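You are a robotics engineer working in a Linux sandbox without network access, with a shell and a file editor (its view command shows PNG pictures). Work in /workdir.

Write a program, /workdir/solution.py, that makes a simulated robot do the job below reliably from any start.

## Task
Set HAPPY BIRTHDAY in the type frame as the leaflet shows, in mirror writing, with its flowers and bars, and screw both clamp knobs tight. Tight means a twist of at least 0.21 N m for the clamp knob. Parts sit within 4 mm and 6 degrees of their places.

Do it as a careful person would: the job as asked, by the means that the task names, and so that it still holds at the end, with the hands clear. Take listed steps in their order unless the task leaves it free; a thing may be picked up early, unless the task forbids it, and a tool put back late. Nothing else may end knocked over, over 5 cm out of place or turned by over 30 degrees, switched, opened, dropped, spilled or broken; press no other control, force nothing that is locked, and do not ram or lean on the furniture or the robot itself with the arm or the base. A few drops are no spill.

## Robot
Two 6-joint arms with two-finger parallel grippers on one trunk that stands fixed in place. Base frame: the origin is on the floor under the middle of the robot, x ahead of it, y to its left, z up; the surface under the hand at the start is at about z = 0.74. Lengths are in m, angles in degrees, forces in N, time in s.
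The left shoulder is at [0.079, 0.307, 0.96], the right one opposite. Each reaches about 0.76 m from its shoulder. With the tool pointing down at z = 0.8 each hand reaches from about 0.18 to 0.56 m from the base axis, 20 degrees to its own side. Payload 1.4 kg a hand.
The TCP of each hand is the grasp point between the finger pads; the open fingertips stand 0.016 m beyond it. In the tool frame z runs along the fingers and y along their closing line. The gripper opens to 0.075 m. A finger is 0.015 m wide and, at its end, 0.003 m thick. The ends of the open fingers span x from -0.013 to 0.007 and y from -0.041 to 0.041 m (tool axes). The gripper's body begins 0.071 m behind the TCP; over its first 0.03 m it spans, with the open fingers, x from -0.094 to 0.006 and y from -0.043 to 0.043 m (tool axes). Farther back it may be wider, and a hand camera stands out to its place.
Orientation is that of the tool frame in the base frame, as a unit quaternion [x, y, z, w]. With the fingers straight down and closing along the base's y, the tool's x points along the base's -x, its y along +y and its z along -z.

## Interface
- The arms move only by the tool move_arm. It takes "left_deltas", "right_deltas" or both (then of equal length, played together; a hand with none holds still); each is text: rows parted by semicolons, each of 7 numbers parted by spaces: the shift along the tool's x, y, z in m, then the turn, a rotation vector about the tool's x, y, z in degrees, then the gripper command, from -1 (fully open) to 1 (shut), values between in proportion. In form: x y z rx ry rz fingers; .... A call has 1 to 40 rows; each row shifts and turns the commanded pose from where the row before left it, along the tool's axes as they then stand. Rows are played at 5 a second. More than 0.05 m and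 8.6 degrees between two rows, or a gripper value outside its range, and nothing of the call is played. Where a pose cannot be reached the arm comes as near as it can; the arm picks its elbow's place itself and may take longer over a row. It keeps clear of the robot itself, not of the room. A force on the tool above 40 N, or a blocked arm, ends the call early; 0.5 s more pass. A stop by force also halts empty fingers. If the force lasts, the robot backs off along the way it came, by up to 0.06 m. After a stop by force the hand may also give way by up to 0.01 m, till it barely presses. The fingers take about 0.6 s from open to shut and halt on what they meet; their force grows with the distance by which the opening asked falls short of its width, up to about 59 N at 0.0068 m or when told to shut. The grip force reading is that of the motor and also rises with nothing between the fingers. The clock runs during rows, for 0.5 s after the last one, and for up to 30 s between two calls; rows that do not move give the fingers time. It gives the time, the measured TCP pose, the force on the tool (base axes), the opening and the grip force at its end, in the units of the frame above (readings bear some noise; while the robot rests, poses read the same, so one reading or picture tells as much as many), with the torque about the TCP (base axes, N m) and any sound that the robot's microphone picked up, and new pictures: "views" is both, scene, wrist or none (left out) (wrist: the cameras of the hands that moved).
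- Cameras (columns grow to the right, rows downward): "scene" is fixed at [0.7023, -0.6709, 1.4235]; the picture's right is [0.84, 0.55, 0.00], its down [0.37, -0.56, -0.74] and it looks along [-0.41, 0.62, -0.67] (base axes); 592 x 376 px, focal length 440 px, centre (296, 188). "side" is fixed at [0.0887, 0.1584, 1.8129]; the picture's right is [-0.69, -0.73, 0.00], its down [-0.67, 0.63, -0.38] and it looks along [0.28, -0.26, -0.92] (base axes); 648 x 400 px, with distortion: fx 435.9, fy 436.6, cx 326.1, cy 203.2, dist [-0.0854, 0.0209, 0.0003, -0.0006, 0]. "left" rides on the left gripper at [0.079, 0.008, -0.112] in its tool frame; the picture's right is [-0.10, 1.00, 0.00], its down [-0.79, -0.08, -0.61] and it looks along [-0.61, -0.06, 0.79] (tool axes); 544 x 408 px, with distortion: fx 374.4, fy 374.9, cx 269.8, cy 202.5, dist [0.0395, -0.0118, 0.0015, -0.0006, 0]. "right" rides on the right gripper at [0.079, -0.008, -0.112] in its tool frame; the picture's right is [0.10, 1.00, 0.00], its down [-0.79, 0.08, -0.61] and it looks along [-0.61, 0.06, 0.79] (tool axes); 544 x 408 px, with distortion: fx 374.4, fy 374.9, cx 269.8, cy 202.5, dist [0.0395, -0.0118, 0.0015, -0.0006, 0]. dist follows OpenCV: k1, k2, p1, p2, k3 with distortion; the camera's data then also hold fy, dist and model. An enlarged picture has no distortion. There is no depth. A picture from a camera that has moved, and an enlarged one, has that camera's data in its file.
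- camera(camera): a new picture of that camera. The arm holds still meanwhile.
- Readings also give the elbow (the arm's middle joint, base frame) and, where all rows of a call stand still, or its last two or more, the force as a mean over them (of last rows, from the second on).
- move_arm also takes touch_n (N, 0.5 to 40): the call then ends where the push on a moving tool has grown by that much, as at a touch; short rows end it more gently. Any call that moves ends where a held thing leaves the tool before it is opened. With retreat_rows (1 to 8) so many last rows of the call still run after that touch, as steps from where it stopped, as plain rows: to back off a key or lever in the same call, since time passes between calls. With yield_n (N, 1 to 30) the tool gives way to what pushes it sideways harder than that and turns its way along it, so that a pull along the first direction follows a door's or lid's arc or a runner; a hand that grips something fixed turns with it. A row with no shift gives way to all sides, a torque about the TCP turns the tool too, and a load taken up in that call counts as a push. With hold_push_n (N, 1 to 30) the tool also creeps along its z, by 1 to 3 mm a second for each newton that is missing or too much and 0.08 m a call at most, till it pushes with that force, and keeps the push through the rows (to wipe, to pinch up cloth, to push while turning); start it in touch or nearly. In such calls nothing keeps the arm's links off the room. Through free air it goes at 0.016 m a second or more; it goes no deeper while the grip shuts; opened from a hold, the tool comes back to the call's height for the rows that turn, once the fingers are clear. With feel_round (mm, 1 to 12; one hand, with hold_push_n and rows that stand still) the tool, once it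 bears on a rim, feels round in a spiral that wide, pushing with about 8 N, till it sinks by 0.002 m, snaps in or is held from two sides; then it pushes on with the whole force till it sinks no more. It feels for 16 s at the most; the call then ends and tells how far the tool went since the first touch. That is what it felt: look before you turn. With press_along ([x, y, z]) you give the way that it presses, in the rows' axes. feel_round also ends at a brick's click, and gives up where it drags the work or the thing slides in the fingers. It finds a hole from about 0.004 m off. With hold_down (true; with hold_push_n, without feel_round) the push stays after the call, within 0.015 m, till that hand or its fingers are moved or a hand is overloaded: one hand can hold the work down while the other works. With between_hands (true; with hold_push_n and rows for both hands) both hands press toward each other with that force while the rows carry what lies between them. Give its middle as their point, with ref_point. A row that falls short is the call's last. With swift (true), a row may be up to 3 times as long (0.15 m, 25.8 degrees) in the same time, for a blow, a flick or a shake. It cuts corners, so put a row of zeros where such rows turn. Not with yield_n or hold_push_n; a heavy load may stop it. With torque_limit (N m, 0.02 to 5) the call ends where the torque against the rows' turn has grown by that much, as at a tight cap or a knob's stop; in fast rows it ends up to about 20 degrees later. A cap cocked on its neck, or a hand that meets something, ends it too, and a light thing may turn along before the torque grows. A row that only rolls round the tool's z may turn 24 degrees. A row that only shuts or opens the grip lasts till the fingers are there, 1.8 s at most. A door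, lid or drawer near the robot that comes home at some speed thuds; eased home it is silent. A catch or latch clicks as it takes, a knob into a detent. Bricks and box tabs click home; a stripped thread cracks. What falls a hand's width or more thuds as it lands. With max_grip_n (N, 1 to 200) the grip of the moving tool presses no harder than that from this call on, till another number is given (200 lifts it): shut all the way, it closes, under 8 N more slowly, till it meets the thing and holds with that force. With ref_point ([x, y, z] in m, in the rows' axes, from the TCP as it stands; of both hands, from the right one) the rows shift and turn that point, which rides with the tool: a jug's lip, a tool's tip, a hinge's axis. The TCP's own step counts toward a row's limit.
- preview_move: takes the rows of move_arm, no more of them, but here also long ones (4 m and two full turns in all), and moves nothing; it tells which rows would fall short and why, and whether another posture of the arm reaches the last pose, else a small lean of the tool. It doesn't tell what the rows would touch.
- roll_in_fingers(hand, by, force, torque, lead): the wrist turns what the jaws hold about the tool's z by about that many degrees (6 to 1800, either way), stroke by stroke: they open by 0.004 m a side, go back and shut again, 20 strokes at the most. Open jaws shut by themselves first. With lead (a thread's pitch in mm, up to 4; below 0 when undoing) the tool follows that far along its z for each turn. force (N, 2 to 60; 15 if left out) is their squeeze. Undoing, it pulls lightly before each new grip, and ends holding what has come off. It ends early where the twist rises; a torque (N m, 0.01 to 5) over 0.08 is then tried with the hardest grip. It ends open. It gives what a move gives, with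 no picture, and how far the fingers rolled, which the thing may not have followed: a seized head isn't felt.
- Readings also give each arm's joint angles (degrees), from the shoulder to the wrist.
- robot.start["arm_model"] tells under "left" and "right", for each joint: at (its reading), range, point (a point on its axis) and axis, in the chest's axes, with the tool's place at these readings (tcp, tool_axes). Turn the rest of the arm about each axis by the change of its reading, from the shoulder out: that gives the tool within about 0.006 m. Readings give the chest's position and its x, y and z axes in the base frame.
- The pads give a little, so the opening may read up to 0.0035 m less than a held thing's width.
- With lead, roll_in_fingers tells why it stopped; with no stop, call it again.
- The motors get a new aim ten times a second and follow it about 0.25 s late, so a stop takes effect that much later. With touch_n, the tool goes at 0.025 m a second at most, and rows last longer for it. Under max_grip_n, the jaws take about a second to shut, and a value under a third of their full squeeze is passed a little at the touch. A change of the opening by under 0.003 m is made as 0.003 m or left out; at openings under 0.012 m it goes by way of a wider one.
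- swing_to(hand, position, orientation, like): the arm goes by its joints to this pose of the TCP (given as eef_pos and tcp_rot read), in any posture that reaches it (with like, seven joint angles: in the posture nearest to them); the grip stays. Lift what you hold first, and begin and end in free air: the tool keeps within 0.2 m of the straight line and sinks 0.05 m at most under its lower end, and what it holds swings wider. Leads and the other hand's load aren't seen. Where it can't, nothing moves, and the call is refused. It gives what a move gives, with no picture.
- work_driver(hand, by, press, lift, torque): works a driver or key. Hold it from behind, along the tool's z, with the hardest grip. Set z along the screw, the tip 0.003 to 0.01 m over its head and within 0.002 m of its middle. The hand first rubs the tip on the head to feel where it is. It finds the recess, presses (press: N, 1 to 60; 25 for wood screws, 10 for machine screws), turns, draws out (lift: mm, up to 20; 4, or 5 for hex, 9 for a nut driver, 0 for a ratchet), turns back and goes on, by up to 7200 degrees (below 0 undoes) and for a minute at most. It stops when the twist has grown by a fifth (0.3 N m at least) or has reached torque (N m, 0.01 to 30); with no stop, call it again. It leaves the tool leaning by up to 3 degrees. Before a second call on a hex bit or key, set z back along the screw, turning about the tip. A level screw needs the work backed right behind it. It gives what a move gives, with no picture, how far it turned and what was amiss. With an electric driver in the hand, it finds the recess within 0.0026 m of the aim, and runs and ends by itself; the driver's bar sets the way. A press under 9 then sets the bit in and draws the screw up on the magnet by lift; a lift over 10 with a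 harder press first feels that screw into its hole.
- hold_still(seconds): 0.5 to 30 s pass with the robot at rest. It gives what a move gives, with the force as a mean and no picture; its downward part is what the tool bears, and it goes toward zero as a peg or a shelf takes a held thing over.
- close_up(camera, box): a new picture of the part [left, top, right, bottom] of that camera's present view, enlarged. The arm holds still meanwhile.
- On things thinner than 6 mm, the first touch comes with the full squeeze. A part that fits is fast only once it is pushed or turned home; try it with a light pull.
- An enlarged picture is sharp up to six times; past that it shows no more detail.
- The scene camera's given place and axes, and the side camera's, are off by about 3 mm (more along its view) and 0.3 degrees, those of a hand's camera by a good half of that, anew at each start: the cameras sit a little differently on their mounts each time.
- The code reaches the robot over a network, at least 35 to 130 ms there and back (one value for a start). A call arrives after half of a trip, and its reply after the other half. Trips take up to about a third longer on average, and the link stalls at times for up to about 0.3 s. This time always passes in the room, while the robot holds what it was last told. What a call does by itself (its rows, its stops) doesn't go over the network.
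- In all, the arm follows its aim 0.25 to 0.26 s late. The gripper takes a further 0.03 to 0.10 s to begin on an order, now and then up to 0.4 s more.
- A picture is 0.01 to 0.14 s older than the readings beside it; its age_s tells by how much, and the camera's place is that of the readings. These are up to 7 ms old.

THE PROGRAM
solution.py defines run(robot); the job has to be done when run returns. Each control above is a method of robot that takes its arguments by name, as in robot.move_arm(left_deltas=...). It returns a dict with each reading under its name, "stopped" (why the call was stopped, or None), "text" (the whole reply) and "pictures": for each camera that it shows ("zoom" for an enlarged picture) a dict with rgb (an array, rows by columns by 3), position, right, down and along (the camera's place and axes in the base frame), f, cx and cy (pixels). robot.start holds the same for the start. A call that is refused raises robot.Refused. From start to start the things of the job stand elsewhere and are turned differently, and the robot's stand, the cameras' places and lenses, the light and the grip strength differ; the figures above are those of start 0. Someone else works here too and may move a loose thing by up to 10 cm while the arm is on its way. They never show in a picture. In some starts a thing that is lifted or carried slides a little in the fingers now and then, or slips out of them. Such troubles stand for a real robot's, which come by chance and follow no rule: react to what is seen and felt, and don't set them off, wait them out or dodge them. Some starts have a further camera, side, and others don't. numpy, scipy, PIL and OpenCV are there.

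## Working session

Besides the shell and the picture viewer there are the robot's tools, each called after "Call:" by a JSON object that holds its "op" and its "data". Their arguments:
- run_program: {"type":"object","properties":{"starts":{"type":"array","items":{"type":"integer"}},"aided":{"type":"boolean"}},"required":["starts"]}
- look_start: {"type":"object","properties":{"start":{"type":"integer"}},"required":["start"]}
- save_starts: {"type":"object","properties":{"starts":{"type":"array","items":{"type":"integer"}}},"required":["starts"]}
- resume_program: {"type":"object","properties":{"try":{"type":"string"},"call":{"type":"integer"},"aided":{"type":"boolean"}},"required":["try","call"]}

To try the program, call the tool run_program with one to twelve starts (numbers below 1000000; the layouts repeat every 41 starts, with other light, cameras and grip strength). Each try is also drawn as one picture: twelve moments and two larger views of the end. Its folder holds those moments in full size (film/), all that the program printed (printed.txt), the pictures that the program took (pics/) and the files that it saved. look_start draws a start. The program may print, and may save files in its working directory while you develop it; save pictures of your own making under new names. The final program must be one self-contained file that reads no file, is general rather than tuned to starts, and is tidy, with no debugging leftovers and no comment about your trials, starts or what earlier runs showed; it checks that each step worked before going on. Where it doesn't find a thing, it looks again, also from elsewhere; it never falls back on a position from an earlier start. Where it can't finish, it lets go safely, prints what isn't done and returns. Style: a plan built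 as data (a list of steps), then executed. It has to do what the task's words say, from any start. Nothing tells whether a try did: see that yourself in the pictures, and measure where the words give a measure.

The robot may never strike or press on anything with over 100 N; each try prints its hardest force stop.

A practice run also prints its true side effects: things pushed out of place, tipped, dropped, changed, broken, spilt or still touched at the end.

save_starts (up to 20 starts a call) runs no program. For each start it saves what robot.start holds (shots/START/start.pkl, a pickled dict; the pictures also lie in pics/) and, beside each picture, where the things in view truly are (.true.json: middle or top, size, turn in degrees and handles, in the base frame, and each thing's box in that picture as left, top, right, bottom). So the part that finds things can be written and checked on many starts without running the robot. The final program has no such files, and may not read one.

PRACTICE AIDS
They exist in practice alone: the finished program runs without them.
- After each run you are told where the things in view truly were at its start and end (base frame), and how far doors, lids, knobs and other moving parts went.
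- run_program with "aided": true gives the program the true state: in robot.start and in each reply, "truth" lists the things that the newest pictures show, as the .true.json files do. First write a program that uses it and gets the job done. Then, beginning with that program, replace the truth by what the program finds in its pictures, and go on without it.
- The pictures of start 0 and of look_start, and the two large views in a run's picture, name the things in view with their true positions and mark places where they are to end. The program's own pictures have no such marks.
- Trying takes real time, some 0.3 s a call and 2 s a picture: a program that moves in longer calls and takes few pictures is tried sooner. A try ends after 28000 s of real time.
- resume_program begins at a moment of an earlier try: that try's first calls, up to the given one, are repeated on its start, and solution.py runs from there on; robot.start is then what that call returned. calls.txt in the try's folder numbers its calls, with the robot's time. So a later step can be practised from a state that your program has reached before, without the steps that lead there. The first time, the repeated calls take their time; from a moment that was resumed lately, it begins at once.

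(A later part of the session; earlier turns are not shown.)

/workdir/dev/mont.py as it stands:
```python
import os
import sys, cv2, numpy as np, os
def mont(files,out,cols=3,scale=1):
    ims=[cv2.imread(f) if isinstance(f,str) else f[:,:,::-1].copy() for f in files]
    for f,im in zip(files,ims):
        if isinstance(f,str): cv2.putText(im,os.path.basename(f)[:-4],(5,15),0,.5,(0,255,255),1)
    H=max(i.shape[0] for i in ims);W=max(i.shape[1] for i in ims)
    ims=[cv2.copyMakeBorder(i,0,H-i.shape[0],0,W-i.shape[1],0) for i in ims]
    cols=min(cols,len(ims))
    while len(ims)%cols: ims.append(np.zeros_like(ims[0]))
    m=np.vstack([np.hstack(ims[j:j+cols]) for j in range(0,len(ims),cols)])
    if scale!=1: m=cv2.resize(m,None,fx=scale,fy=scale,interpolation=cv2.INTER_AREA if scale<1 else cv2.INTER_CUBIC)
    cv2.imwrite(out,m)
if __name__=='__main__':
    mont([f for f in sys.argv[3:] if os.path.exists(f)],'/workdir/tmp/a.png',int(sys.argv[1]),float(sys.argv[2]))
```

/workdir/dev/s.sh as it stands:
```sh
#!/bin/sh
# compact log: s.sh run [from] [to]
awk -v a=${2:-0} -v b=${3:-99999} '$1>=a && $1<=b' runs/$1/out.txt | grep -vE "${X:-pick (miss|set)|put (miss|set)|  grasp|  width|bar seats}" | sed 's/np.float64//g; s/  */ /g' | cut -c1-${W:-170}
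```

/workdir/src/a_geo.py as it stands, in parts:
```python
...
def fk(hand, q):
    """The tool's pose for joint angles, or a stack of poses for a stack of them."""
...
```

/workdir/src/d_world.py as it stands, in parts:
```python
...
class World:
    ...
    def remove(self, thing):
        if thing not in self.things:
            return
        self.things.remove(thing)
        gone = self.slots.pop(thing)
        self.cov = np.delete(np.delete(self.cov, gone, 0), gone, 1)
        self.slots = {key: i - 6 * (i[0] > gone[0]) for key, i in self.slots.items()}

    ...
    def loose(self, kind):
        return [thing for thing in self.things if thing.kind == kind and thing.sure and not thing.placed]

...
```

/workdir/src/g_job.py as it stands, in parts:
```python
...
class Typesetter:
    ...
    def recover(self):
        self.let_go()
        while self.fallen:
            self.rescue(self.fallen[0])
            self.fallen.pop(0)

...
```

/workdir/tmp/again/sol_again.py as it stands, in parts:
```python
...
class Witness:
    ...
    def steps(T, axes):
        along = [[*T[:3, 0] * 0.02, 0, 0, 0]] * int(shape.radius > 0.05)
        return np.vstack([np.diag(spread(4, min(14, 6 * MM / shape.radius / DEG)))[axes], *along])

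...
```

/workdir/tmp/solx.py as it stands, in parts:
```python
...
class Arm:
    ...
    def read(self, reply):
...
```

```bash
cd /workdir; X='put set|grasp|put down|put miss' W=200 sh dev/s.sh 032_start17; cat > tmp/hook.py <<'E'
for a in job.arms.values(): a.read(job.robot.hold_still(seconds=0.5))
arm=job.arms['right'];arm.dropped='clamp';arm.opening=0.0;job.busy='right';arm.command_known=False
arm.command=fk('right',arm.q);job.arms['left'].command=fk('left',job.arms['left'].q);job.arms['left'].command_known=False
job.world.remove(job.world.loose('clamp')[0])
job.robot.n=790
for _ in range(4):
    try: job.recover();break
    except Trouble as e: job.log('TROUBLE',e)
steps(job,k,k+1)
E
echo /workdir/runs/031_start10/s0778.pkl > tmp/resume.txt; sed -n '788,791p' runs/031_start10/calls.txt
```

```text
 52 134 == fetch the parts behind the frame
 52 134 bring in knob [ 0.779 -0.226] None ((-2.9), 'right', array([ 0.786, -0.184, 0.757]), array([-0.007, -0.041, 0. ]), array([ 0.889, -0.064, -0.454]), array([ 0.071, 0.997, -0. ]))
 58 146 stroke from [ 0.9 -0.2 0. -0.1 -0.1 -0.1]
 59 148 stroked [-1.2 1.5 -4.6 -0.3 0.5 -0.2]
 60 150 stroked [-2.7 2.1 -0.1 -0.2 0.6 0.5]
 61 153 stroked [-1.1 3.4 1.8 0.1 0.3 0.5]
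 62 155 stroked [-0.7 5.6 3.5 0.1 -0.4 0.8]
 65 158 bring in knob [ 0.782 -0.25 ] None ((-2.2), 'right', array([ 0.796, -0.225, 0.752]), array([-0.021, -0.036, 0. ]), array([ 0.865, 0.215, -0.454]), array([ 0.242, -0.97 , -0. ]))
 71 175 stroke from [-0.6 -0.9 -0.6 0.4 0.3 0.5]
 72 177 stroked [-3. 2.1 -7.4 -0.2 0.8 0.2]
 73 179 stroked [-2.4 2.6 -2.8 -0.1 0.9 0.4]
 74 181 stroked [-2.2 3.8 1. -0.1 1. 0.6]
 75 183 stroked [-2.8 2.3 -2.2 0. 1. 0.3]
 79 187 scan {'knob': 1} 14
 81 191 scan {'knob': 1} 15
 83 195 bring in knob [ 0.791 -0.273] None ((1.7), 'right', array([ 0.805, -0.297, 0.757]), array([-0.021, 0.036, 0. ]), array([ 0.883, -0.122, -0.454]), array([ 0.137, 0.991, -0. ]))
 89 208 stroke from [-0.9 -0.2 -1.2 -0.2 -0.8 -0.4]
 90 210 stroked [-1.9 -1.9 -8.5 0.1 0.8 -0.2]
 91 212 stroked [-0.6 -4.1 0.5 -0.1 0.5 -0.6]
 92 214 stroked [ 0.8 -4.4 4.9 0. 0.1 -0.8]
 93 216 stroked [ 2.4 -1.9 5.1 -0.1 -0.4 -0.8]
 97 219 scan {'knob': 1} 8
 99 227 scan {'knob': 1} 12
 101 230 scan {'knob': 1} 12
 103 234 scan {'knob': 1} 13
788 1284.9 s move_arm
789 1285.6 s swing_to
790 1286.6 s move_arm
791 1290.5 s move_arm
```

Call:
{"op": "resume_program", "data": {"try": "031_start10", "call": 790}}

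```text
start 10: the program ran to its end; ended at 1530 s after 119 calls; force stops 0; side effects: none; picture: runs/033_start10/film.png
truly, at the start (base frame, m): flower type block middle [0.381, -0.015, 0.752], turned -29.0 degrees; letter h type block middle [0.531, -0.376, 0.752], turned -72.0 degrees; letter a type block middle [0.582, 0.427, 0.752], turned 142.0 degrees; letter p type block middle [0.457, 0.213, 0.752], turned -172.0 degrees; letter p type block middle [0.433, -0.324, 0.752], turned 164.0 degrees; letter y type block middle [0.649, 0.389, 0.752], turned 166.0 degrees; flower type block middle [0.404, 0.066, 0.752], turned -125.0 degrees; letter b type block middle [0.486, 0.398, 0.752], turned 119.0 degrees; letter i type block middle [0.454, -0.111, 0.752], turned 42.0 degrees; letter r type block middle [0.719, -0.014, 0.752], turned 161.0 degrees; letter t type block middle [0.515, -0.23, 0.752], turned 161.0 degrees; letter h type block middle [0.534, 0.234, 0.752], turned -175.0 degrees; letter d type block middle [0.464, -0.395, 0.752], turned 122.0 degrees; letter a type block middle [0.452, 0.344, 0.752], turned -94.0 degrees; letter y type block middle [0.446, -0.266, 0.752], turned -114.0 degrees; spacing bar middle [0.614, 0.22, 0.747], turned -82.0 degrees
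truly, at the end (base frame, m): flower type block middle [0.608, -0.067, 0.758], turned 90.0 degrees; letter h type block middle [0.608, -0.043, 0.758], turned 90.0 degrees; letter a type block middle [0.56, 0.045, 0.758], turned -90.0 degrees; letter p type block middle [0.608, 0.021, 0.758], turned -90.0 degrees; letter p type block middle [0.608, 0.002, 0.758], turned -90.0 degrees; letter y type block middle [0.56, 0.068, 0.758], turned -90.0 degrees; flower type block middle [0.608, 0.067, 0.758], turned -90.0 degrees; letter b type block middle [0.56, -0.072, 0.758], turned -90.0 degrees; letter i type block middle [0.56, -0.056, 0.758], turned 90.0 degrees; letter r type block middle [0.56, -0.039, 0.758], turned -90.0 degrees; letter t type block middle [0.56, -0.019, 0.758], turned -90.0 degrees; letter h type block middle [0.56, 0.001, 0.758], turned 90.0 degrees; letter d type block middle [0.56, 0.022, 0.758], turned -90.0 degrees; letter a type block middle [0.608, -0.02, 0.758], turned -90.0 degrees; letter y type block middle [0.608, 0.042, 0.758], turned -90.0 degrees; spacing bar middle [0.632, -0.001, 0.753], turned -90.0 degrees
solution.py:25: RuntimeWarning: invalid value encountered in divide
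  return v / np.linalg.norm(v, axis=-1, keepdims=True)
231 s
```

```bash
cd /workdir; X='put set|pick set|put miss' W=210 sh dev/s.sh 033_start10; python3 dev/mont.py 4 0.34 $(ls runs/032_start17/o*.jpg | head -16)
```

```text
 796 1296 locate clamp [ 0.672 -0.188 0.756] 0.53 [0.83]
 798 1304 locate clamp [ 0.678 -0.182 0.756] 0.62 [0.81 0.7 ]
 800 1310 locate clamp [ 0.678 -0.182 0.756] 0.66 [0.81 0.7 0.74]
 802 1316 locate clamp [ 0.678 -0.182 0.756] 0.64 [0.81 0.7 0.74 0.6 ]
 802 1316 located clamp True [ 0.674 -0.183 0.752] [ 0. -1. -0.] -128 ([((1.23), True, [-0.0, 1.0, -0.0]), ((1.23), True, [-0.0, 1.0, -0.0]), ((1.23), True, [0.0, -1.0, -0.0]), ((1.23), True, [0.0, -1.0, -0.0])
 802 1316 righting ((26.9), 'right', 0.8464, array([ 0.44, 0.57, -0.69]), array([ 0., -1., -0.]), array([ 0., -1., -0.]))
 806 1330 pick miss True [-0.4 -0.1 -0.9 0.2 0.3 0.1]
 807 1331 width 0.0145 0.0148 50.2
 809 1333 grasp [(array([ 0.4, -0. , -0.2, 0.2, -0.1, 0. ]), 0.84), (array([ 0.8, -0.1, -0.9, 0.3, 0. , -0.1]), 0.84)]
 809 1333 lay down clamp 25.3 [ 0.593 -0.188] [ 0. -1. -0.] [ 0. -1. -0.]
 811 1336 grasp [(array([ 0.5, -0.1, -0.1, 0.3, 0. , 0.1]), 0.86), (array([ 1.3, -0.2, -1.5, 0.2, 0.3, 0.2]), 0.88)]
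 813 1339 grasp [(array([ 0.3, 0.2, 0. , 0.1, -0.1, 0. ]), 0.77), (array([ 0.8, 0.2, -0.7, 0. , 0.1, 0.1]), 0.81)]
 815 1342 put down [ 1.5 -0.2 2.5 -0. -0.4 -0. ]
 819 1346 lies True [ 0.5 0.3 -0.1 0.1 0. 0.3]
 821 1352 locate clamp [ 0.606 -0.206 0.756] 0.42 [0.58]
 823 1358 locate clamp [ 0.6 -0.194 0.756] 0.63 [0.57 0.78]
 825 1363 locate clamp [ 0.6 -0.2 0.756] 0.72 [0.57 0.75 0.84]
 827 1367 locate clamp [ 0.6 -0.2 0.756] 0.7 [0.57 0.75 0.84 0.62]
 827 1367 located clamp True [ 0.601 -0.199 0.752] [-0. -1. -0.] -149 ([((1.06), True, [0.0, 1.0, -0.0]), ((1.06), True, [-0.0, -1.0, -0.0]), ((1.06), True, [-0.0, -1.0, -0.0])], 848)
 827 1367 righting ((25.4), 'right', 0.36, array([ 0.43, 0.25, -0.87]), array([ 0., -1., -0.]), array([ 0., -1., -0.]))
 831 1381 pick miss True [-0.6 0.9 -0.1 0.1 0.2 0.1]
 832 1382 width 0.0145 0.0148 49.9
 834 1384 grasp [(array([ 0. , -0.2, -0. , 0.3, 0. , 0.2]), 0.91), (array([ 0.5, -0.3, -1. , 0.1, 0.5, 0.3]), 0.89)]
 834 1384 lay down clamp 26.5 [ 0.525 -0.211] [ 0. -1. -0.] [ 0.21 -0.98 0. ]
 836 1388 grasp [(array([ 0.1, -0.1, -0.1, 0.2, 0.2, 0.1]), 0.91), (array([ 0.2, -0.2, -0.6, 0.2, 0.3, 0.1]), 0.91)]
 838 1390 grasp [(array([ 0. , -0.1, 0. , 0.1, 0.3, 0.1]), 0.8), (array([ 0.1, -0.1, -0.2, 0.1, 0.3, 0.1]), 0.8)]
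 839 1393 put down [-0.5 -0.7 1.4 -0.1 0.1 0.1]
 842 1395 lies True [-1.7 -0.7 -0. 0. 0. -0. ]
 844 1399 locate clamp [ 0.528 -0.224 0.749] 0.61 [0.84]
 846 1405 locate clamp [ 0.528 -0.224 0.749] 0.61 [0.84 nan]
 848 1410 locate clamp [ 0.522 -0.224 0.756] 0.62 [0.84 nan 0.52]
 850 1415 locate clamp [ 0.522 -0.224 0.756] 0.69 [0.84 nan 0.52 0.73]
 852 1421 locate clamp [ 0.522 -0.224 0.756] 0.68 [0.84 nan 0.52 0.73 0.6 ]
 852 1421 located clamp True [ 0.523 -0.226 0.752] [ 0. 1. -0.] 0 ([((1.23), True, [0.0, 1.0, -0.0]), ((1.23), True, [0.0, 1.0, -0.0]), ((1.23), True, [0.0, 1.0, -0.0]), ((1.23), True, [-0.0, -1.0, -0.0]), ((1.
 852 1421 righting ((1.1), 'right', 0.8464, array([ 0. , 0.72, -0.69]), array([0., 0., 1.]), array([0., 0., 1.]))
 856 1439 pick miss True [ 0.3 -1. 8.1 0.9 0.2 -0.4]
 863 1447 width 0.0236 0.0237 50.0
 865 1449 grasp [(array([-1.8, 0.4, -0.9, -0.2, -0.5, 0.2]), 0.75), (array([-2.9, -0.8, 0.6, -0.1, -0.9, 0.4]), 0.85)]
 865 1449 lay down clamp 1.4 [ 0.525 -0.25 ] [-0. 0. 1.] [-0. 0.21 0.98]
 867 1454 grasp [(array([-1.6, 0.2, -0.1, 0.1, 0.8, -0.1]), 0.48), (array([-3. , 0.2, 3.4, -0.4, 5.1, 0.1]), 0.8)]
 869 1456 grasp [(array([-0.1, 0. , 0. , -0. , -0. , 0. ]), 0.78), (array([-0.3, -0.1, 0.3, 0. , -0.3, 0.1]), 0.81)]
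 871 1460 put down [ 0.8 -0.1 1.6 -0.3 -0.4 0. ]
 875 1464 lies True [ 1.2 -1.4 -0. -0. -0. -0.1]
 877 1467 locate clamp [ 0.528 -0.254 0.756] 0.45 [0.62]
 879 1474 locate clamp [ 0.534 -0.254 0.756] 0.59 [0.62 0.64]
 881 1480 locate clamp [ 0.552 -0.236 0.756] 0.66 [0.51 0.81 0.8 ]
 883 1484 locate clamp [ 0.552 -0.236 0.756] 0.71 [0.51 0.81 0.8 0.87]
 883 1484 located clamp True [ 0.526 -0.251 0.754] [ 0. -0. 1.] 30 ([((1.26), True, [0.0, -0.0, 1.0]), ((1.26), True, [-0.0, 0.0, 1.0]), ((1.25), True, [-0.0, 0.0, 1.0]), ((0.89), True, [0.0, 0.0, -1.0])], 1860
 883 1484 == lay the clamp bar
 884 1484 scan {'clamp': 1} 0
 888 1496 move clamp right cost 1.6 direct [ 0.527 -0.25 ] [ 0. 9.519 32.699] [-0. -0.643 -0.766] 0.0417
 892 1505 pick miss True [-0.5 1.1 0.3 -0.1 0.1 -0.1]
 893 1506 width 0.0232 0.0237 49.9
 895 1508 grasp [(array([-0.5, 0.2, -0.4, -0. , 0.4, 0.1]), 0.94), (array([-0.5, 0.2, -0.4, 0. , 0.5, 0.1]), 0.93)]
 897 1512 grasp [(array([-0.5, 0.1, -0.5, -0.1, 0.5, 0.1]), 0.96), (array([-0.4, 0. , -0.5, -0.1, 0.6, 0. ]), 0.95)]
 899 1514 grasp [(array([-0.5, 0.1, -0.4, -0.1, 0.5, 0.1]), 0.94), (array([-0.5, 0. , -0.4, -0.1, 0.7, 0. ]), 0.94)]
 901 1516 grasp [(array([-0.5, -0. , -0.4, -0.1, 0.3, 0.1]), 0.87), (array([-0.5, -0. , -0.4, -0.1, 0.3, 0.1]), 0.89)]
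 902 1521 put down [-1.6 3.7 2.2 0.5 -0. 0.3]
 905 1524 lies True [-0.5 0.2 -0. 0. 0. -0.4]
 907 1530 inspected 0.001085884677766425 [-0.9 0.2 -0. -0. 0. -0.1]
```

View /workdir/tmp/a.png

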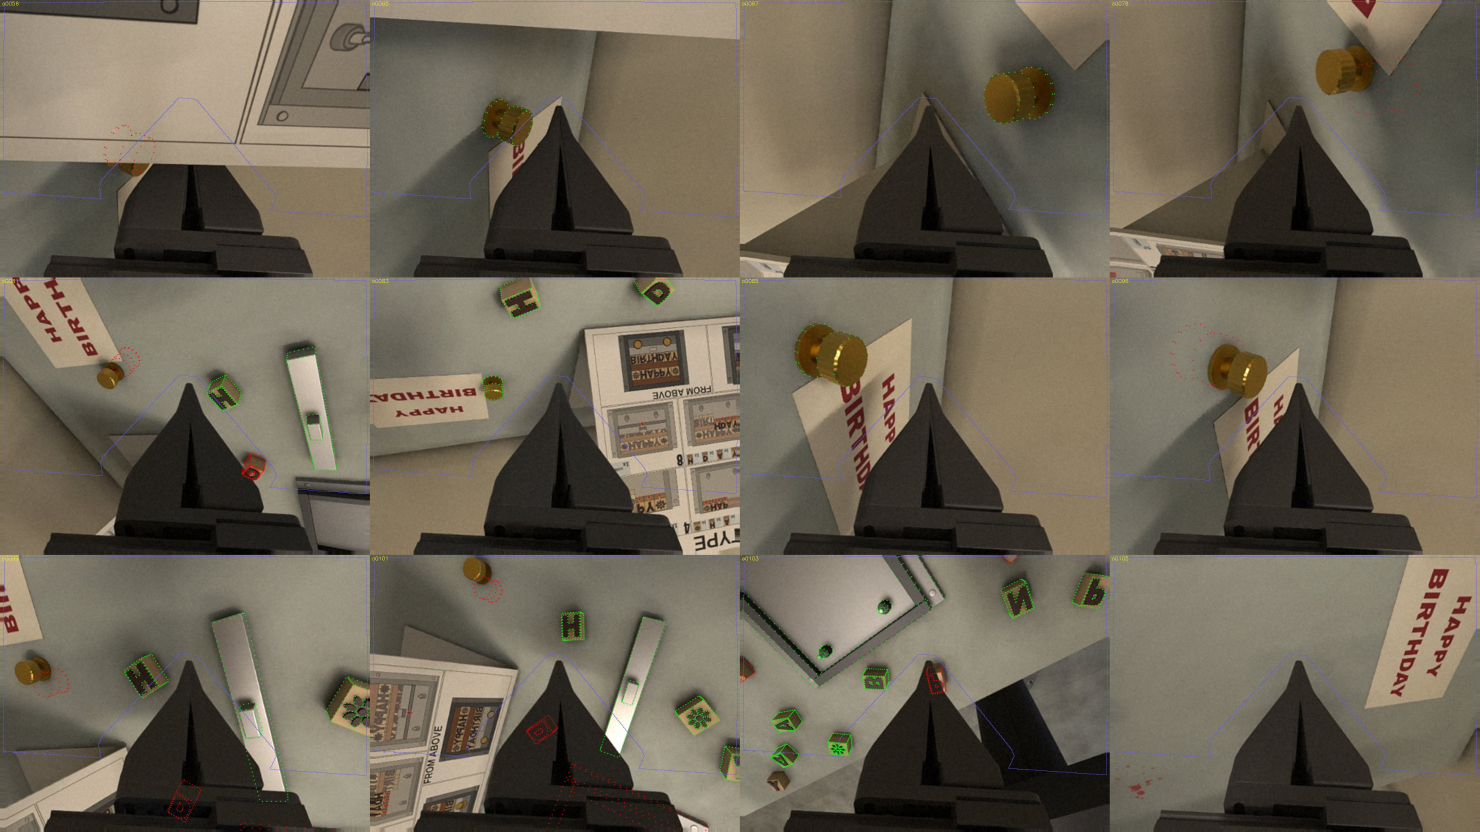

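```bash
cd /workdir; wc -l src/*.py; ls runs | tail -20; cat src/a_geo.py src/b_shapes.py
```

```text
   184 src/a_geo.py
   207 src/b_shapes.py
   412 src/c_vision.py
   393 src/d_world.py
   271 src/e_arm.py
   418 src/f_plan.py
   633 src/g_job.py
  2518 total
029_start13
029_start14
029_start17
029_start18
029_start19
030_start11
030_start12
030_start13
030_start14
030_start15
030_start6
031_start10
031_start12
031_start16
031_start17
031_start18
031_start19
031_start4
032_start17
033_start10
"""Set HAPPY BIRTHDAY in the type frame as the leaflet shows and screw both clamp knobs tight.

The job is a list of steps (PLAN, at the end of the file). Every picture feeds one filter that
holds the places of the things and the errors of the arms; every move is aimed through it.
"""
import itertools
from collections import Counter
from contextlib import suppress
from dataclasses import dataclass

import cv2
import numpy as np
from scipy.spatial import ConvexHull, KDTree
from scipy.spatial.transform import Rotation

MM, DEG = 1e-3, np.pi / 180
X, Y, Z = np.eye(3)
TABLE = 0.74
WORK_AREA = np.array([[0.12, -0.65], [0.88, 0.70]])


# ---------------------------------------------------------------- poses

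def unit(v):
    return v / np.linalg.norm(v, axis=-1, keepdims=True)


def rot(v):
    return cv2.Rodrigues(np.array(v, float))[0]


def rotvec(R):
    return Rotation.from_matrix(R).as_rotvec()


def skew(v):
    return np.array([[0, -v[2], v[1]], [v[2], 0, -v[0]], [-v[1], v[0], 0]])


def pose(R, p=(0, 0, 0)):
    T = np.eye(4)
    T[:3, :3], T[:3, 3] = R, p
    return T


def shift(p):
    return pose(np.eye(3), p)


def turn(v, about=np.zeros(3)):
    R = rot(v)
    return pose(R, about - R @ about)


def flat(x, y, yaw, z=TABLE):
    return pose(rot(yaw * Z), (x, y, z))


def inv(T):
    return pose(T[:3, :3].T, -T[:3, :3].T @ T[:3, 3])


def apply(T, points):
    return points @ T[:3, :3].T + T[:3, 3]


def nudge(T, d):
    """T shifted by d[:3] and turned by d[3:] about its own origin, in base axes."""
    return pose(rot(d[3:]) @ T[:3, :3], T[:3, 3] + d[:3])


def offset(A, B):
    """The nudge that takes A to B."""
    return np.r_[B[:3, 3] - A[:3, 3], rotvec(B[:3, :3] @ A[:3, :3].T)]


def carry(d):
    """Matrix that takes a nudge over to a point d further on the same body."""
    A = np.eye(6)
    A[:3, 3:] = -skew(d)
    return A


def heading(T):
    return np.arctan2(T[1, 0] - T[0, 1], T[0, 0] + T[1, 1])


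def spread(mm, degrees):
    return np.r_[np.ones(3) * mm * MM, np.ones(3) * degrees * DEG]


def grid(*axes):
    return np.stack(np.meshgrid(*axes, indexing='ij'), -1).reshape(-1, len(axes))


# ---------------------------------------------------------------- kinematics

SIDE = {'left': 1, 'right': -1}
LOW = np.array([-148, -88, 2, -88, 2, -118]) * DEG
HIGH = np.array([173, 118, 175, 88, 178, 118]) * DEG
UPPER_ARM, FOREARM, BEND = 0.264, np.hypot(0.245, 0.06), np.arctan2(0.06, 0.245)


def shoulder(hand):
    return np.array([0.06, 0.3 * SIDE[hand], 0.96])


def remoteness(points):
    """How far these points lie from the nearer shoulder, seen from above."""
    return np.min([np.linalg.norm((points - shoulder(hand))[..., :2], axis=-1) for hand in SIDE], 0)


def chain(hand, q):
    """The tool's pose, and a point on each joint and its axis."""
    s = SIDE[hand]
    points = shoulder(hand) + [[0, 0, 0], [.02, 0, 0], [.02, 0, .264], [-.04, 0, .509], [-.04, 0, .583], [-.04, 0, .583]]
    axes = np.array([-s * Z, Y, Y, Y, -s * X, Y])
    tool = pose(np.array([X, s * Z, -s * Y]).T, points[5] + [0.044, -0.1663 * s, 0])
    M = np.eye(4)
    for j in range(6):
        step = turn(axes[j] * q[j], points[j])
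        points[j], axes[j] = apply(M, points[j]), M[:3, :3] @ axes[j]
        M = M @ step
    return M @ tool, points, axes


def fk(hand, q):
    """The tool's pose for joint angles, or a stack of poses for a stack of them."""
    s, (azimuth, lift, elbow, wrist, swivel, roll) = SIDE[hand], np.moveaxis(q, -1, 0)[..., None]
    out, pitch = np.cos(azimuth) * X - s * np.sin(azimuth) * Y, lift + elbow + wrist

    def ray(angle):
        return np.sin(angle) * out + np.cos(angle) * Z

    z, zero = np.sin(swivel) * ray(pitch) - s * np.cos(swivel) * np.cross(Z, out), ray(pitch + np.pi / 2)
    x = np.cos(roll) * zero - s * np.sin(roll) * np.cross(z, zero)
    p = shoulder(hand) + 0.02 * out + UPPER_ARM * ray(lift) + FOREARM * ray(lift + elbow - BEND) + 0.074 * ray(pitch) + 0.044 * x + 0.1663 * z
    T = np.zeros(z.shape[:-1] + (4, 4))
    T[..., :3, :], T[..., 3, 3] = np.stack([x, np.cross(z, x), z, p], -1), 1
    return T


def jacobian(hand, q):
    T, points, axes = chain(hand, q)
    return np.vstack([np.cross(axes, T[:3, 3] - points).T, axes.T])


def ik(hand, T):
    """Joint angles for a pose or a stack of poses; out of reach, the elbow comes out nearly straight."""
    s, x, z = SIDE[hand], T[..., :3, 0], T[..., :3, 2]
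    wrist = T[..., :3, 3] - 0.044 * x - 0.1663 * z - shoulder(hand)
    azimuth = np.arctan2(wrist[..., 1], wrist[..., 0])
    out = np.stack([np.cos(azimuth), np.sin(azimuth), 0 * azimuth], -1)
    pitch = np.arctan2((z * out).sum(-1), z[..., 2]) % (2 * np.pi)
    swivel = np.arccos(np.clip(-s * np.cross(out, z)[..., 2], -1, 1))
    r = (wrist * out).sum(-1) - 0.02 - 0.074 * np.sin(pitch)
    h = wrist[..., 2] - 0.074 * np.cos(pitch)
    elbow = np.arccos(np.clip((r * r + h * h - UPPER_ARM ** 2 - FOREARM ** 2) / (2 * UPPER_ARM * FOREARM), -1, np.cos(8 * DEG)))
    lift = np.arctan2(r, h) - np.arctan2(FOREARM * np.sin(elbow), UPPER_ARM + FOREARM * np.cos(elbow))
    zero = np.cos(pitch)[..., None] * out - np.sin(pitch)[..., None] * Z
    roll = -s * np.arctan2((np.cross(zero, x) * z).sum(-1), (zero * x).sum(-1))
    return np.stack([-s * azimuth, lift, elbow + BEND, pitch - lift - elbow - BEND, swivel, roll], -1)


def strain(q):
    """A cost that grows toward the joint limits and a straight elbow; infinite past them."""
    limit = np.minimum(q - LOW, HIGH - q).min(-1) / DEG
    elbow = (q[..., 2] - BEND) / DEG
    cost = (np.maximum(0, 14 - limit) / 7) ** 2 + (np.maximum(0, 65 - elbow) / 20) ** 2
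    return np.where((limit > 5) & (elbow > 16), cost, np.inf)


def weight_torques(hand, q, load):
    T, points, axes = chain(hand, q)
    centres = np.vstack([(points[1:4] + points[2:5]) / 2, apply(T, np.array([[-.044, 0, -.13], [-.03, 0, -.085], [0, 0, .02]]))])
    weights = np.array([11.8, 9.8, 4.4, 3.4, 5.9, load])
    return np.array([np.cross(Z, weights[max(j - 1, 0):] @ (centres[max(j - 1, 0):] - points[j])) @ axes[j] for j in range(6)])


def downward(p, yaw=0.0, lean=0.0):
    """A tool pose with the fingers down, turned by yaw, its tips swung away from its camera by lean."""
    return pose(rot(yaw * Z) @ rot(-lean * Y) @ np.diag([-1.0, 1, -1]), p)


# ---------------------------------------------------------------- shapes

WARM, INK, ANY, NONE = range(4)
DEPTH, WOOD, RELIEF = 29.9 * MM, 20.4 * MM, 22.7 * MM
WIDTH = dict(zip('*HAPYBIRTDSEN', np.array([27, 22, 24, 19, 23, 20, 12, 21.4, 18, 21, 19.5, 18.5, 23.4]) * MM))
GLYPHS = {
    'H': '-9.7,-12.5 -3.5,-12.5 -3.5,-3.2 3.5,-3.2 3.5,-12.5 9.7,-12.5 9.7,12.5 3.5,12.5 3.5,3.3 -3.5,3.3 -3.5,12.5 -9.7,12.5',
    'A': '-10.8,-12.5 -4.4,-12.5 -3.5,-9.1 3.5,-9.1 4.4,-12.5 10.8,-12.5 3.7,12.5 -3.7,12.5|0,5.5 2.2,-3.3 -2.2,-3.3',
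    'P': '-8.2,4 -7.5,-.5 -5.6,-3.2 -2.6,-4.4 2.1,-4.4 2.1,-12.5 8.2,-12.5 8.2,12.5 -2.6,12.5 -5.6,11.3 -7.5,8.6'
         '|2.1,6.6 2.1,1.4 -1,1.4 -2.1,4 -1,6.6',
    'Y': '-3,-12.5 3,-12.5 3,-2.6 10.1,12.5 3.6,12.5 0,4.4 -3.6,12.5 -10.1,12.5 -3,-2.6',
    'B': '-5.5,.6 -8,-2 -8.7,-5.5 -7.7,-9.9 -4.2,-12.5 8.7,-12.5 8.7,12.5 -3.6,12.5 -7.4,10 -8.3,6 -7.6,2.7'
         '|2.7,7 2.7,2.8 -1.4,2.8 -2.2,4.9 -1.4,7|2.7,-2.5 2.7,-6.6 -1.9,-6.6 -2.8,-4.5 -1.9,-2.5',
    'I': '-3.1,-12.5 3.1,-12.5 3.1,12.5 -3.1,12.5',
    'R': '-9.2,-12.5 -2.5,-12.5 .6,-3.6 3.1,-3.6 3.1,-12.5 9.2,-12.5 9.2,12.5 -3.2,12.5 -6.5,11 -8.5,7.6 -8.8,3.5 -7.6,-.1 -5.5,-2.7'
         '|3.1,6.4 3.1,2.3 -1.6,2.3 -2.7,4.3 -1.6,6.4',
    'T': '-2.6,-12.5 2.6,-12.5 2.6,6 7.7,6 7.7,12.5 -7.7,12.5 -7.7,6 -2.6,6',
    'D': '-9.2,0 -8.6,-5 -6.8,-9.1 -3.7,-11.6 1,-12.5 9.2,-12.5 9.2,12.5 1,12.5 -3.7,11.6 -6.8,9.1 -8.6,5'
         '|3,6.5 3,-6.5 0,-6.4 -2.1,-4.7 -2.8,0 -2.1,4.7 0,6.4',
    'S': '0,12.5 -4,11.8 -7,9.5 -8.3,3.9 -3,3.9 -2,6.4 1,6.7 2.2,5 1,3.9 -5,1.6 -7.4,-1 -8.1,-5 -6.9,-9.5 -4,-11.8 0,-12.5 '
         '3.8,-11.8 6.8,-9.3 7.9,-4.4 2.6,-4.4 1.4,-6.9 -1.6,-6.9 -2.3,-5.1 -.8,-4 5,-2.1 7.7,.6 8.3,4.5 6.9,9.6 4,11.9',
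    'E': '8,-12.5 8,12.5 -7.7,12.5 -7.7,6.4 2.2,6.4 2.2,3.1 -6.2,3.1 -6.2,-2.8 2.2,-2.8 2.2,-6.4 -8,-6.4 -8,-12.5',
    'N': '-10.3,-12.5 -4.4,-12.5 4.2,.5 4.2,-12.5 10.3,-12.5 10.3,12.5 4.4,12.5 -4.2,-.5 -4.2,12.5 -10.3,12.5',
}
TWO_WAYS = {'*', 'H', 'I', 'S', 'N', 'bar', 'clamp'}
LONG = ('bar', 'clamp')
BAR = np.array([162, 18, 15]) * MM
CLAMP, HANDLE = np.array([162, 23.5, 14.8]) * MM, np.array([23.7, 11.7, 14]) * MM
KNOB_RADIUS, KNOB_HEAD, KNOB_TOP, FLANGE_RADIUS, FLANGE_TOP = np.array([12.5, 12, 22.7, 13.9, 1.5]) * MM
INSIDE = np.array([74.4, 81.9]) * MM
BED, RAIL, RAIL_TOP, POST_TOP, STUD_TOP = np.array([5.7, 12.4, 15.2, 18.9, 31]) * MM
STUDS = np.array([[-55.2, -50], [-55.2, 50]]) * MM
LEAFLET, LEAFLET_LEAN = np.array([0.42, 0.297]), 30 * DEG


def rectangle(length, width, centre=(0, 0)):
    return np.array([[-1, -1], [1, -1], [1, 1], [-1, 1]]) * [length / 2, width / 2] + centre


def circle(radius, centre=(0, 0), n=16):
    t = np.arange(n) * 2 * np.pi / n
    return np.c_[np.cos(t), np.sin(t)] * radius / np.cos(np.pi / n) + centre


def glyph(kind):
    """Outlines of a block's raised mirror letter, each with the ink on its left."""
    if kind == '*':
        petal = (circle(0.95, n=10) * [3.9, 2.25] + [7.7, 0]) * MM
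        return [petal @ rot(k * np.pi / 4 * Z)[:2, :2] for k in range(8)]
    loops = [np.array([p.split(',') for p in text.split()], np.float32) for text in GLYPHS[kind].split('|')]
    return [p[::1 if (cv2.contourArea(p, True) > 0) == (k == 0) else -1].astype(float) * MM for k, p in enumerate(loops)]


def prism(outline, low, high):
    return np.array([[*p, z] for z in (low, high) for p in outline])


def prism_edges(outline, low, high, look, step):
    """Rows of: point, stride, the normals of both faces, and how it looks as an outline and as a crease."""
    rows, crease = [], NONE if look == INK else ANY
    ahead = np.roll(outline, -1, 0) - outline
    outward = unit(np.c_[ahead[:, 1], -ahead[:, 0], 0 * ahead[:, 0]])
    for i, (a, side, normal) in enumerate(zip(outline, ahead, outward)):
        lines = [([*a, z], [*side, 0], up, crease) for z, up in ((low, -Z), (high, Z))]
        if look != INK:
            lines.append(([*a, low], (high - low) * Z, outward[i - 1], crease if len(outline) == 4 else NONE))
        for start, span, other, inner in lines:
            n = max(1, round(np.linalg.norm(span) / step))
            stride = np.array(span) / n
            rows += [[*(start + stride * (k + 0.5)), *stride, *other, *normal, look, inner] for k in range(n)]
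    return np.array(rows)


class Solids:
    """Convex bodies, each as the planes of its faces."""

    def __init__(self, bodies):
        self.bodies = list(bodies)
        self.planes = np.vstack(self.bodies + [np.zeros((0, 4))])
        self.starts = np.cumsum([0] + [len(b) for b in self.bodies])[:-1]

    @staticmethod
    def around(*corner_sets):
        return Solids(np.unique(ConvexHull(c).equations.round(7), axis=0) for c in corner_sets)

    @staticmethod
    def join(many):
        return Solids(b for solids in many for b in solids.bodies)

    def at(self, T):
        M = inv(T)
        return Solids(b @ M for b in self.bodies)

    def gap(self, points):
        """How far each point is from the nearest body; below zero inside."""
        if not self.bodies:
            return np.ones(len(points))
        return np.maximum.reduceat(points @ self.planes[:, :3].T + self.planes[:, 3], self.starts, 1).min(1)

    def hide(self, points, eye, grow):
        """Which points are hidden from the eye."""
        if not self.bodies:
            return np.zeros(len(points), bool)
        out = points @ self.planes[:, :3].T + self.planes[:, 3] - grow
        rate = (eye - points) @ self.planes[:, :3].T + 1e-12
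        enter = np.maximum.reduceat(np.where(rate < 0, -out / rate, 0), self.starts, 1)
        leave = np.minimum.reduceat(np.where(rate > 0, -out / rate, 1), self.starts, 1)
        return (leave > np.maximum(enter, 0)).any(1)


class Shape:
    def __init__(self, prisms, look, step, letter=(), inner=()):
        self.hulls = [prism(*p) for p in (*prisms, *inner)]
        self.letter = [prism(loop, z, z)[:len(loop)] for z in (WOOD, RELIEF) for loop in letter]
        self.solids = Solids.around(*self.hulls)
        self.corners = np.vstack(self.hulls)
        self.radius = np.linalg.norm(self.corners, axis=1).max()
        self.middle = (self.corners.min(0) + self.corners.max(0)) / 2
        self.edges = np.vstack([prism_edges(*p, look, step) for p in prisms] + [prism_edges(loop, WOOD, RELIEF, INK, step) for loop in letter])


def frame_prisms():
    (x, y), r = INSIDE, RAIL
    parts = [(rectangle(2 * (x + r), 222.4 * MM), 0, BED)]
    for s, stud in zip((-1, 1), STUDS):
        parts += [(rectangle(r, 2 * (y + r), (s * (x + r / 2), 0)), BED, RAIL_TOP),
                  (rectangle(2 * x, r, (0, s * (y + r / 2))), BED, RAIL_TOP),
                  (circle(6.9 * MM, stud, 10), BED, POST_TOP), (circle(2.3 * MM, stud, 6), POST_TOP, STUD_TOP)]
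    return parts


SHAPES = {kind: Shape([(rectangle(width, DEPTH), 0, WOOD)], WARM, 3 * MM, glyph(kind)) for kind, width in WIDTH.items()}
SHAPES['bar'] = Shape([(rectangle(*BAR[:2]), 0, BAR[2])], WARM, 4 * MM)
SHAPES['clamp'] = Shape([(rectangle(*CLAMP[:2]), 0, CLAMP[2]), (rectangle(*HANDLE[:2]), CLAMP[2], CLAMP[2] + HANDLE[2])], ANY, 4 * MM)
SHAPES['knob'] = Shape([(circle(FLANGE_RADIUS), 0, FLANGE_TOP), (circle(KNOB_RADIUS), KNOB_HEAD, KNOB_TOP)], WARM, 4 * MM,
                       inner=[(circle(6.5 * MM, n=8), FLANGE_TOP, KNOB_HEAD)])
SHAPES['frame'] = Shape(frame_prisms(), ANY, 8 * MM)
EASEL = Solids.around(np.array([[x, y, z] for y in np.array([-1, 1]) * (LEAFLET[0] / 2 + 0.005) for x, z in
                                ((-0.003, 0), (0.15, 0), (0.15, 0.265))]))


def lying(kind, R):
    """The pose in which a thing, turned by R, touches a level floor, with its middle over the origin."""
    shape = SHAPES[kind]
    return pose(R, -(R @ shape.middle) * [1, 1, 0] - (np.vstack([shape.corners, *shape.letter]) @ R[2]).min() * Z)


def attitudes(kind):
    """The ways in which a thing can lie: how many quarter turns from upright, and the turn."""
    quarters = [0 * X, X, -X, 2 * X] + [Y, -Y] * (kind in WIDTH)
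    return [(int(abs(q).sum()) % (2 if kind == 'bar' else 4), rot(q * np.pi / 2)) for q in quarters]


FINGERTIP = 0.016
FINGER = np.array([[x, y, z] for z, back, thick in ((FINGERTIP, -.004, .003), (-.006, -.026, .007), (-.05, -.07, .03))
                   for x in (back, .006) for y in (0, thick)])


def outline_points(corners, step):
    """Points on the edges of a convex body."""
    faces = np.unique(ConvexHull(corners).equations.round(7), axis=0)
    on = (abs(corners @ faces[:, :3].T + faces[:, 3]) < 1e-6).astype(int)
    return np.unique(np.vstack([np.linspace(corners[a], corners[b], int(np.linalg.norm(corners[a] - corners[b]) / step) + 2)
                                for a, b in np.argwhere(np.triu(on @ on.T, 1) >= 2)]).round(5), axis=0)


FINGER_POINTS = np.vstack([outline_points(FINGER[:8], 5 * MM), outline_points(FINGER[4:], 15 * MM)])
PALM = prism(rectangle(0.1, 0.094, (-0.044, 0)), -0.12, -0.069)
CAMERA_POINTS = outline_points(prism(rectangle(0.028, 0.03, (0.084, 0)), -0.135, -0.102), 0.02)
HAND_POINTS = np.vstack([outline_points(PALM, 0.025), CAMERA_POINTS, np.linspace([0.025, 0, -0.12], [0.05, 0, -0.12], 2),
                         prism(circle(0.04, (-0.044, 0), 8), -0.2, -0.14)])


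def hand_points(*openings):
    return np.vstack([HAND_POINTS] + [(FINGER_POINTS + Y * w / 2) * [1, s, 1] for w in openings for s in (-1, 1)])


STAND_EDGE, STAND_HEIGHTS = 0.14, (0.8, 0.85)
SHY_POINTS = np.vstack([np.linspace(*ends, 4) for s in (-1, 1) for ends in (
    ([0, .022 * s, .009], [0, .04 * s, -.057]), ([0, .04 * s, -.057], [-.085, .045 * s, -.059]), ([.088, .008 * s, -.126], [0, 0, -.144]))])


def stand_gap(tools):
    """How much nearer to the robot's plate and shoulders the arm would go from each of these tool poses."""
    x, y, z = np.moveaxis(tools[..., :3, :3] @ SHY_POINTS.T + tools[..., :3, 3:], -2, 0)
    ahead, off = x - STAND_EDGE, np.maximum(STAND_HEIGHTS[0] - z, z - STAND_HEIGHTS[1])
    plate = np.hypot(np.maximum(ahead, 0), np.maximum(off, 0)) + np.minimum(np.maximum(ahead, off), 0)
    return np.minimum(plate, np.hypot(x - 0.06, abs(y) - 0.3) - 0.052).min(-1) - 0.034


def raised(tools, lift):
    """Tool poses lifted; near the robot's plate also drawn away from it, along the fingers' faces."""
    tools = shift(lift * Z) @ tools
    away = unit(np.cross(tools[..., :3, 1], Z) + 1e-9)
    away *= np.sign(away[..., :1])
    tools[..., :3, 3] += away * np.clip((0.025 - stand_gap(tools)) * away[..., 0] * 1.5, 0, min(0.8 * lift, 0.03))[..., None]
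    return tools


def hand_camera(side):
    u, _, w = np.linalg.svd([[-.0972 * side, -.787, -.6095], [.9953, -.0768 * side, -.06 * side], [0, -.6125, .7905]])
    return pose(u @ w, [0.0789, 0.008 * side, -0.1125])


HAND_CAMERA = {hand: hand_camera(side) for hand, side in SIDE.items()}
```

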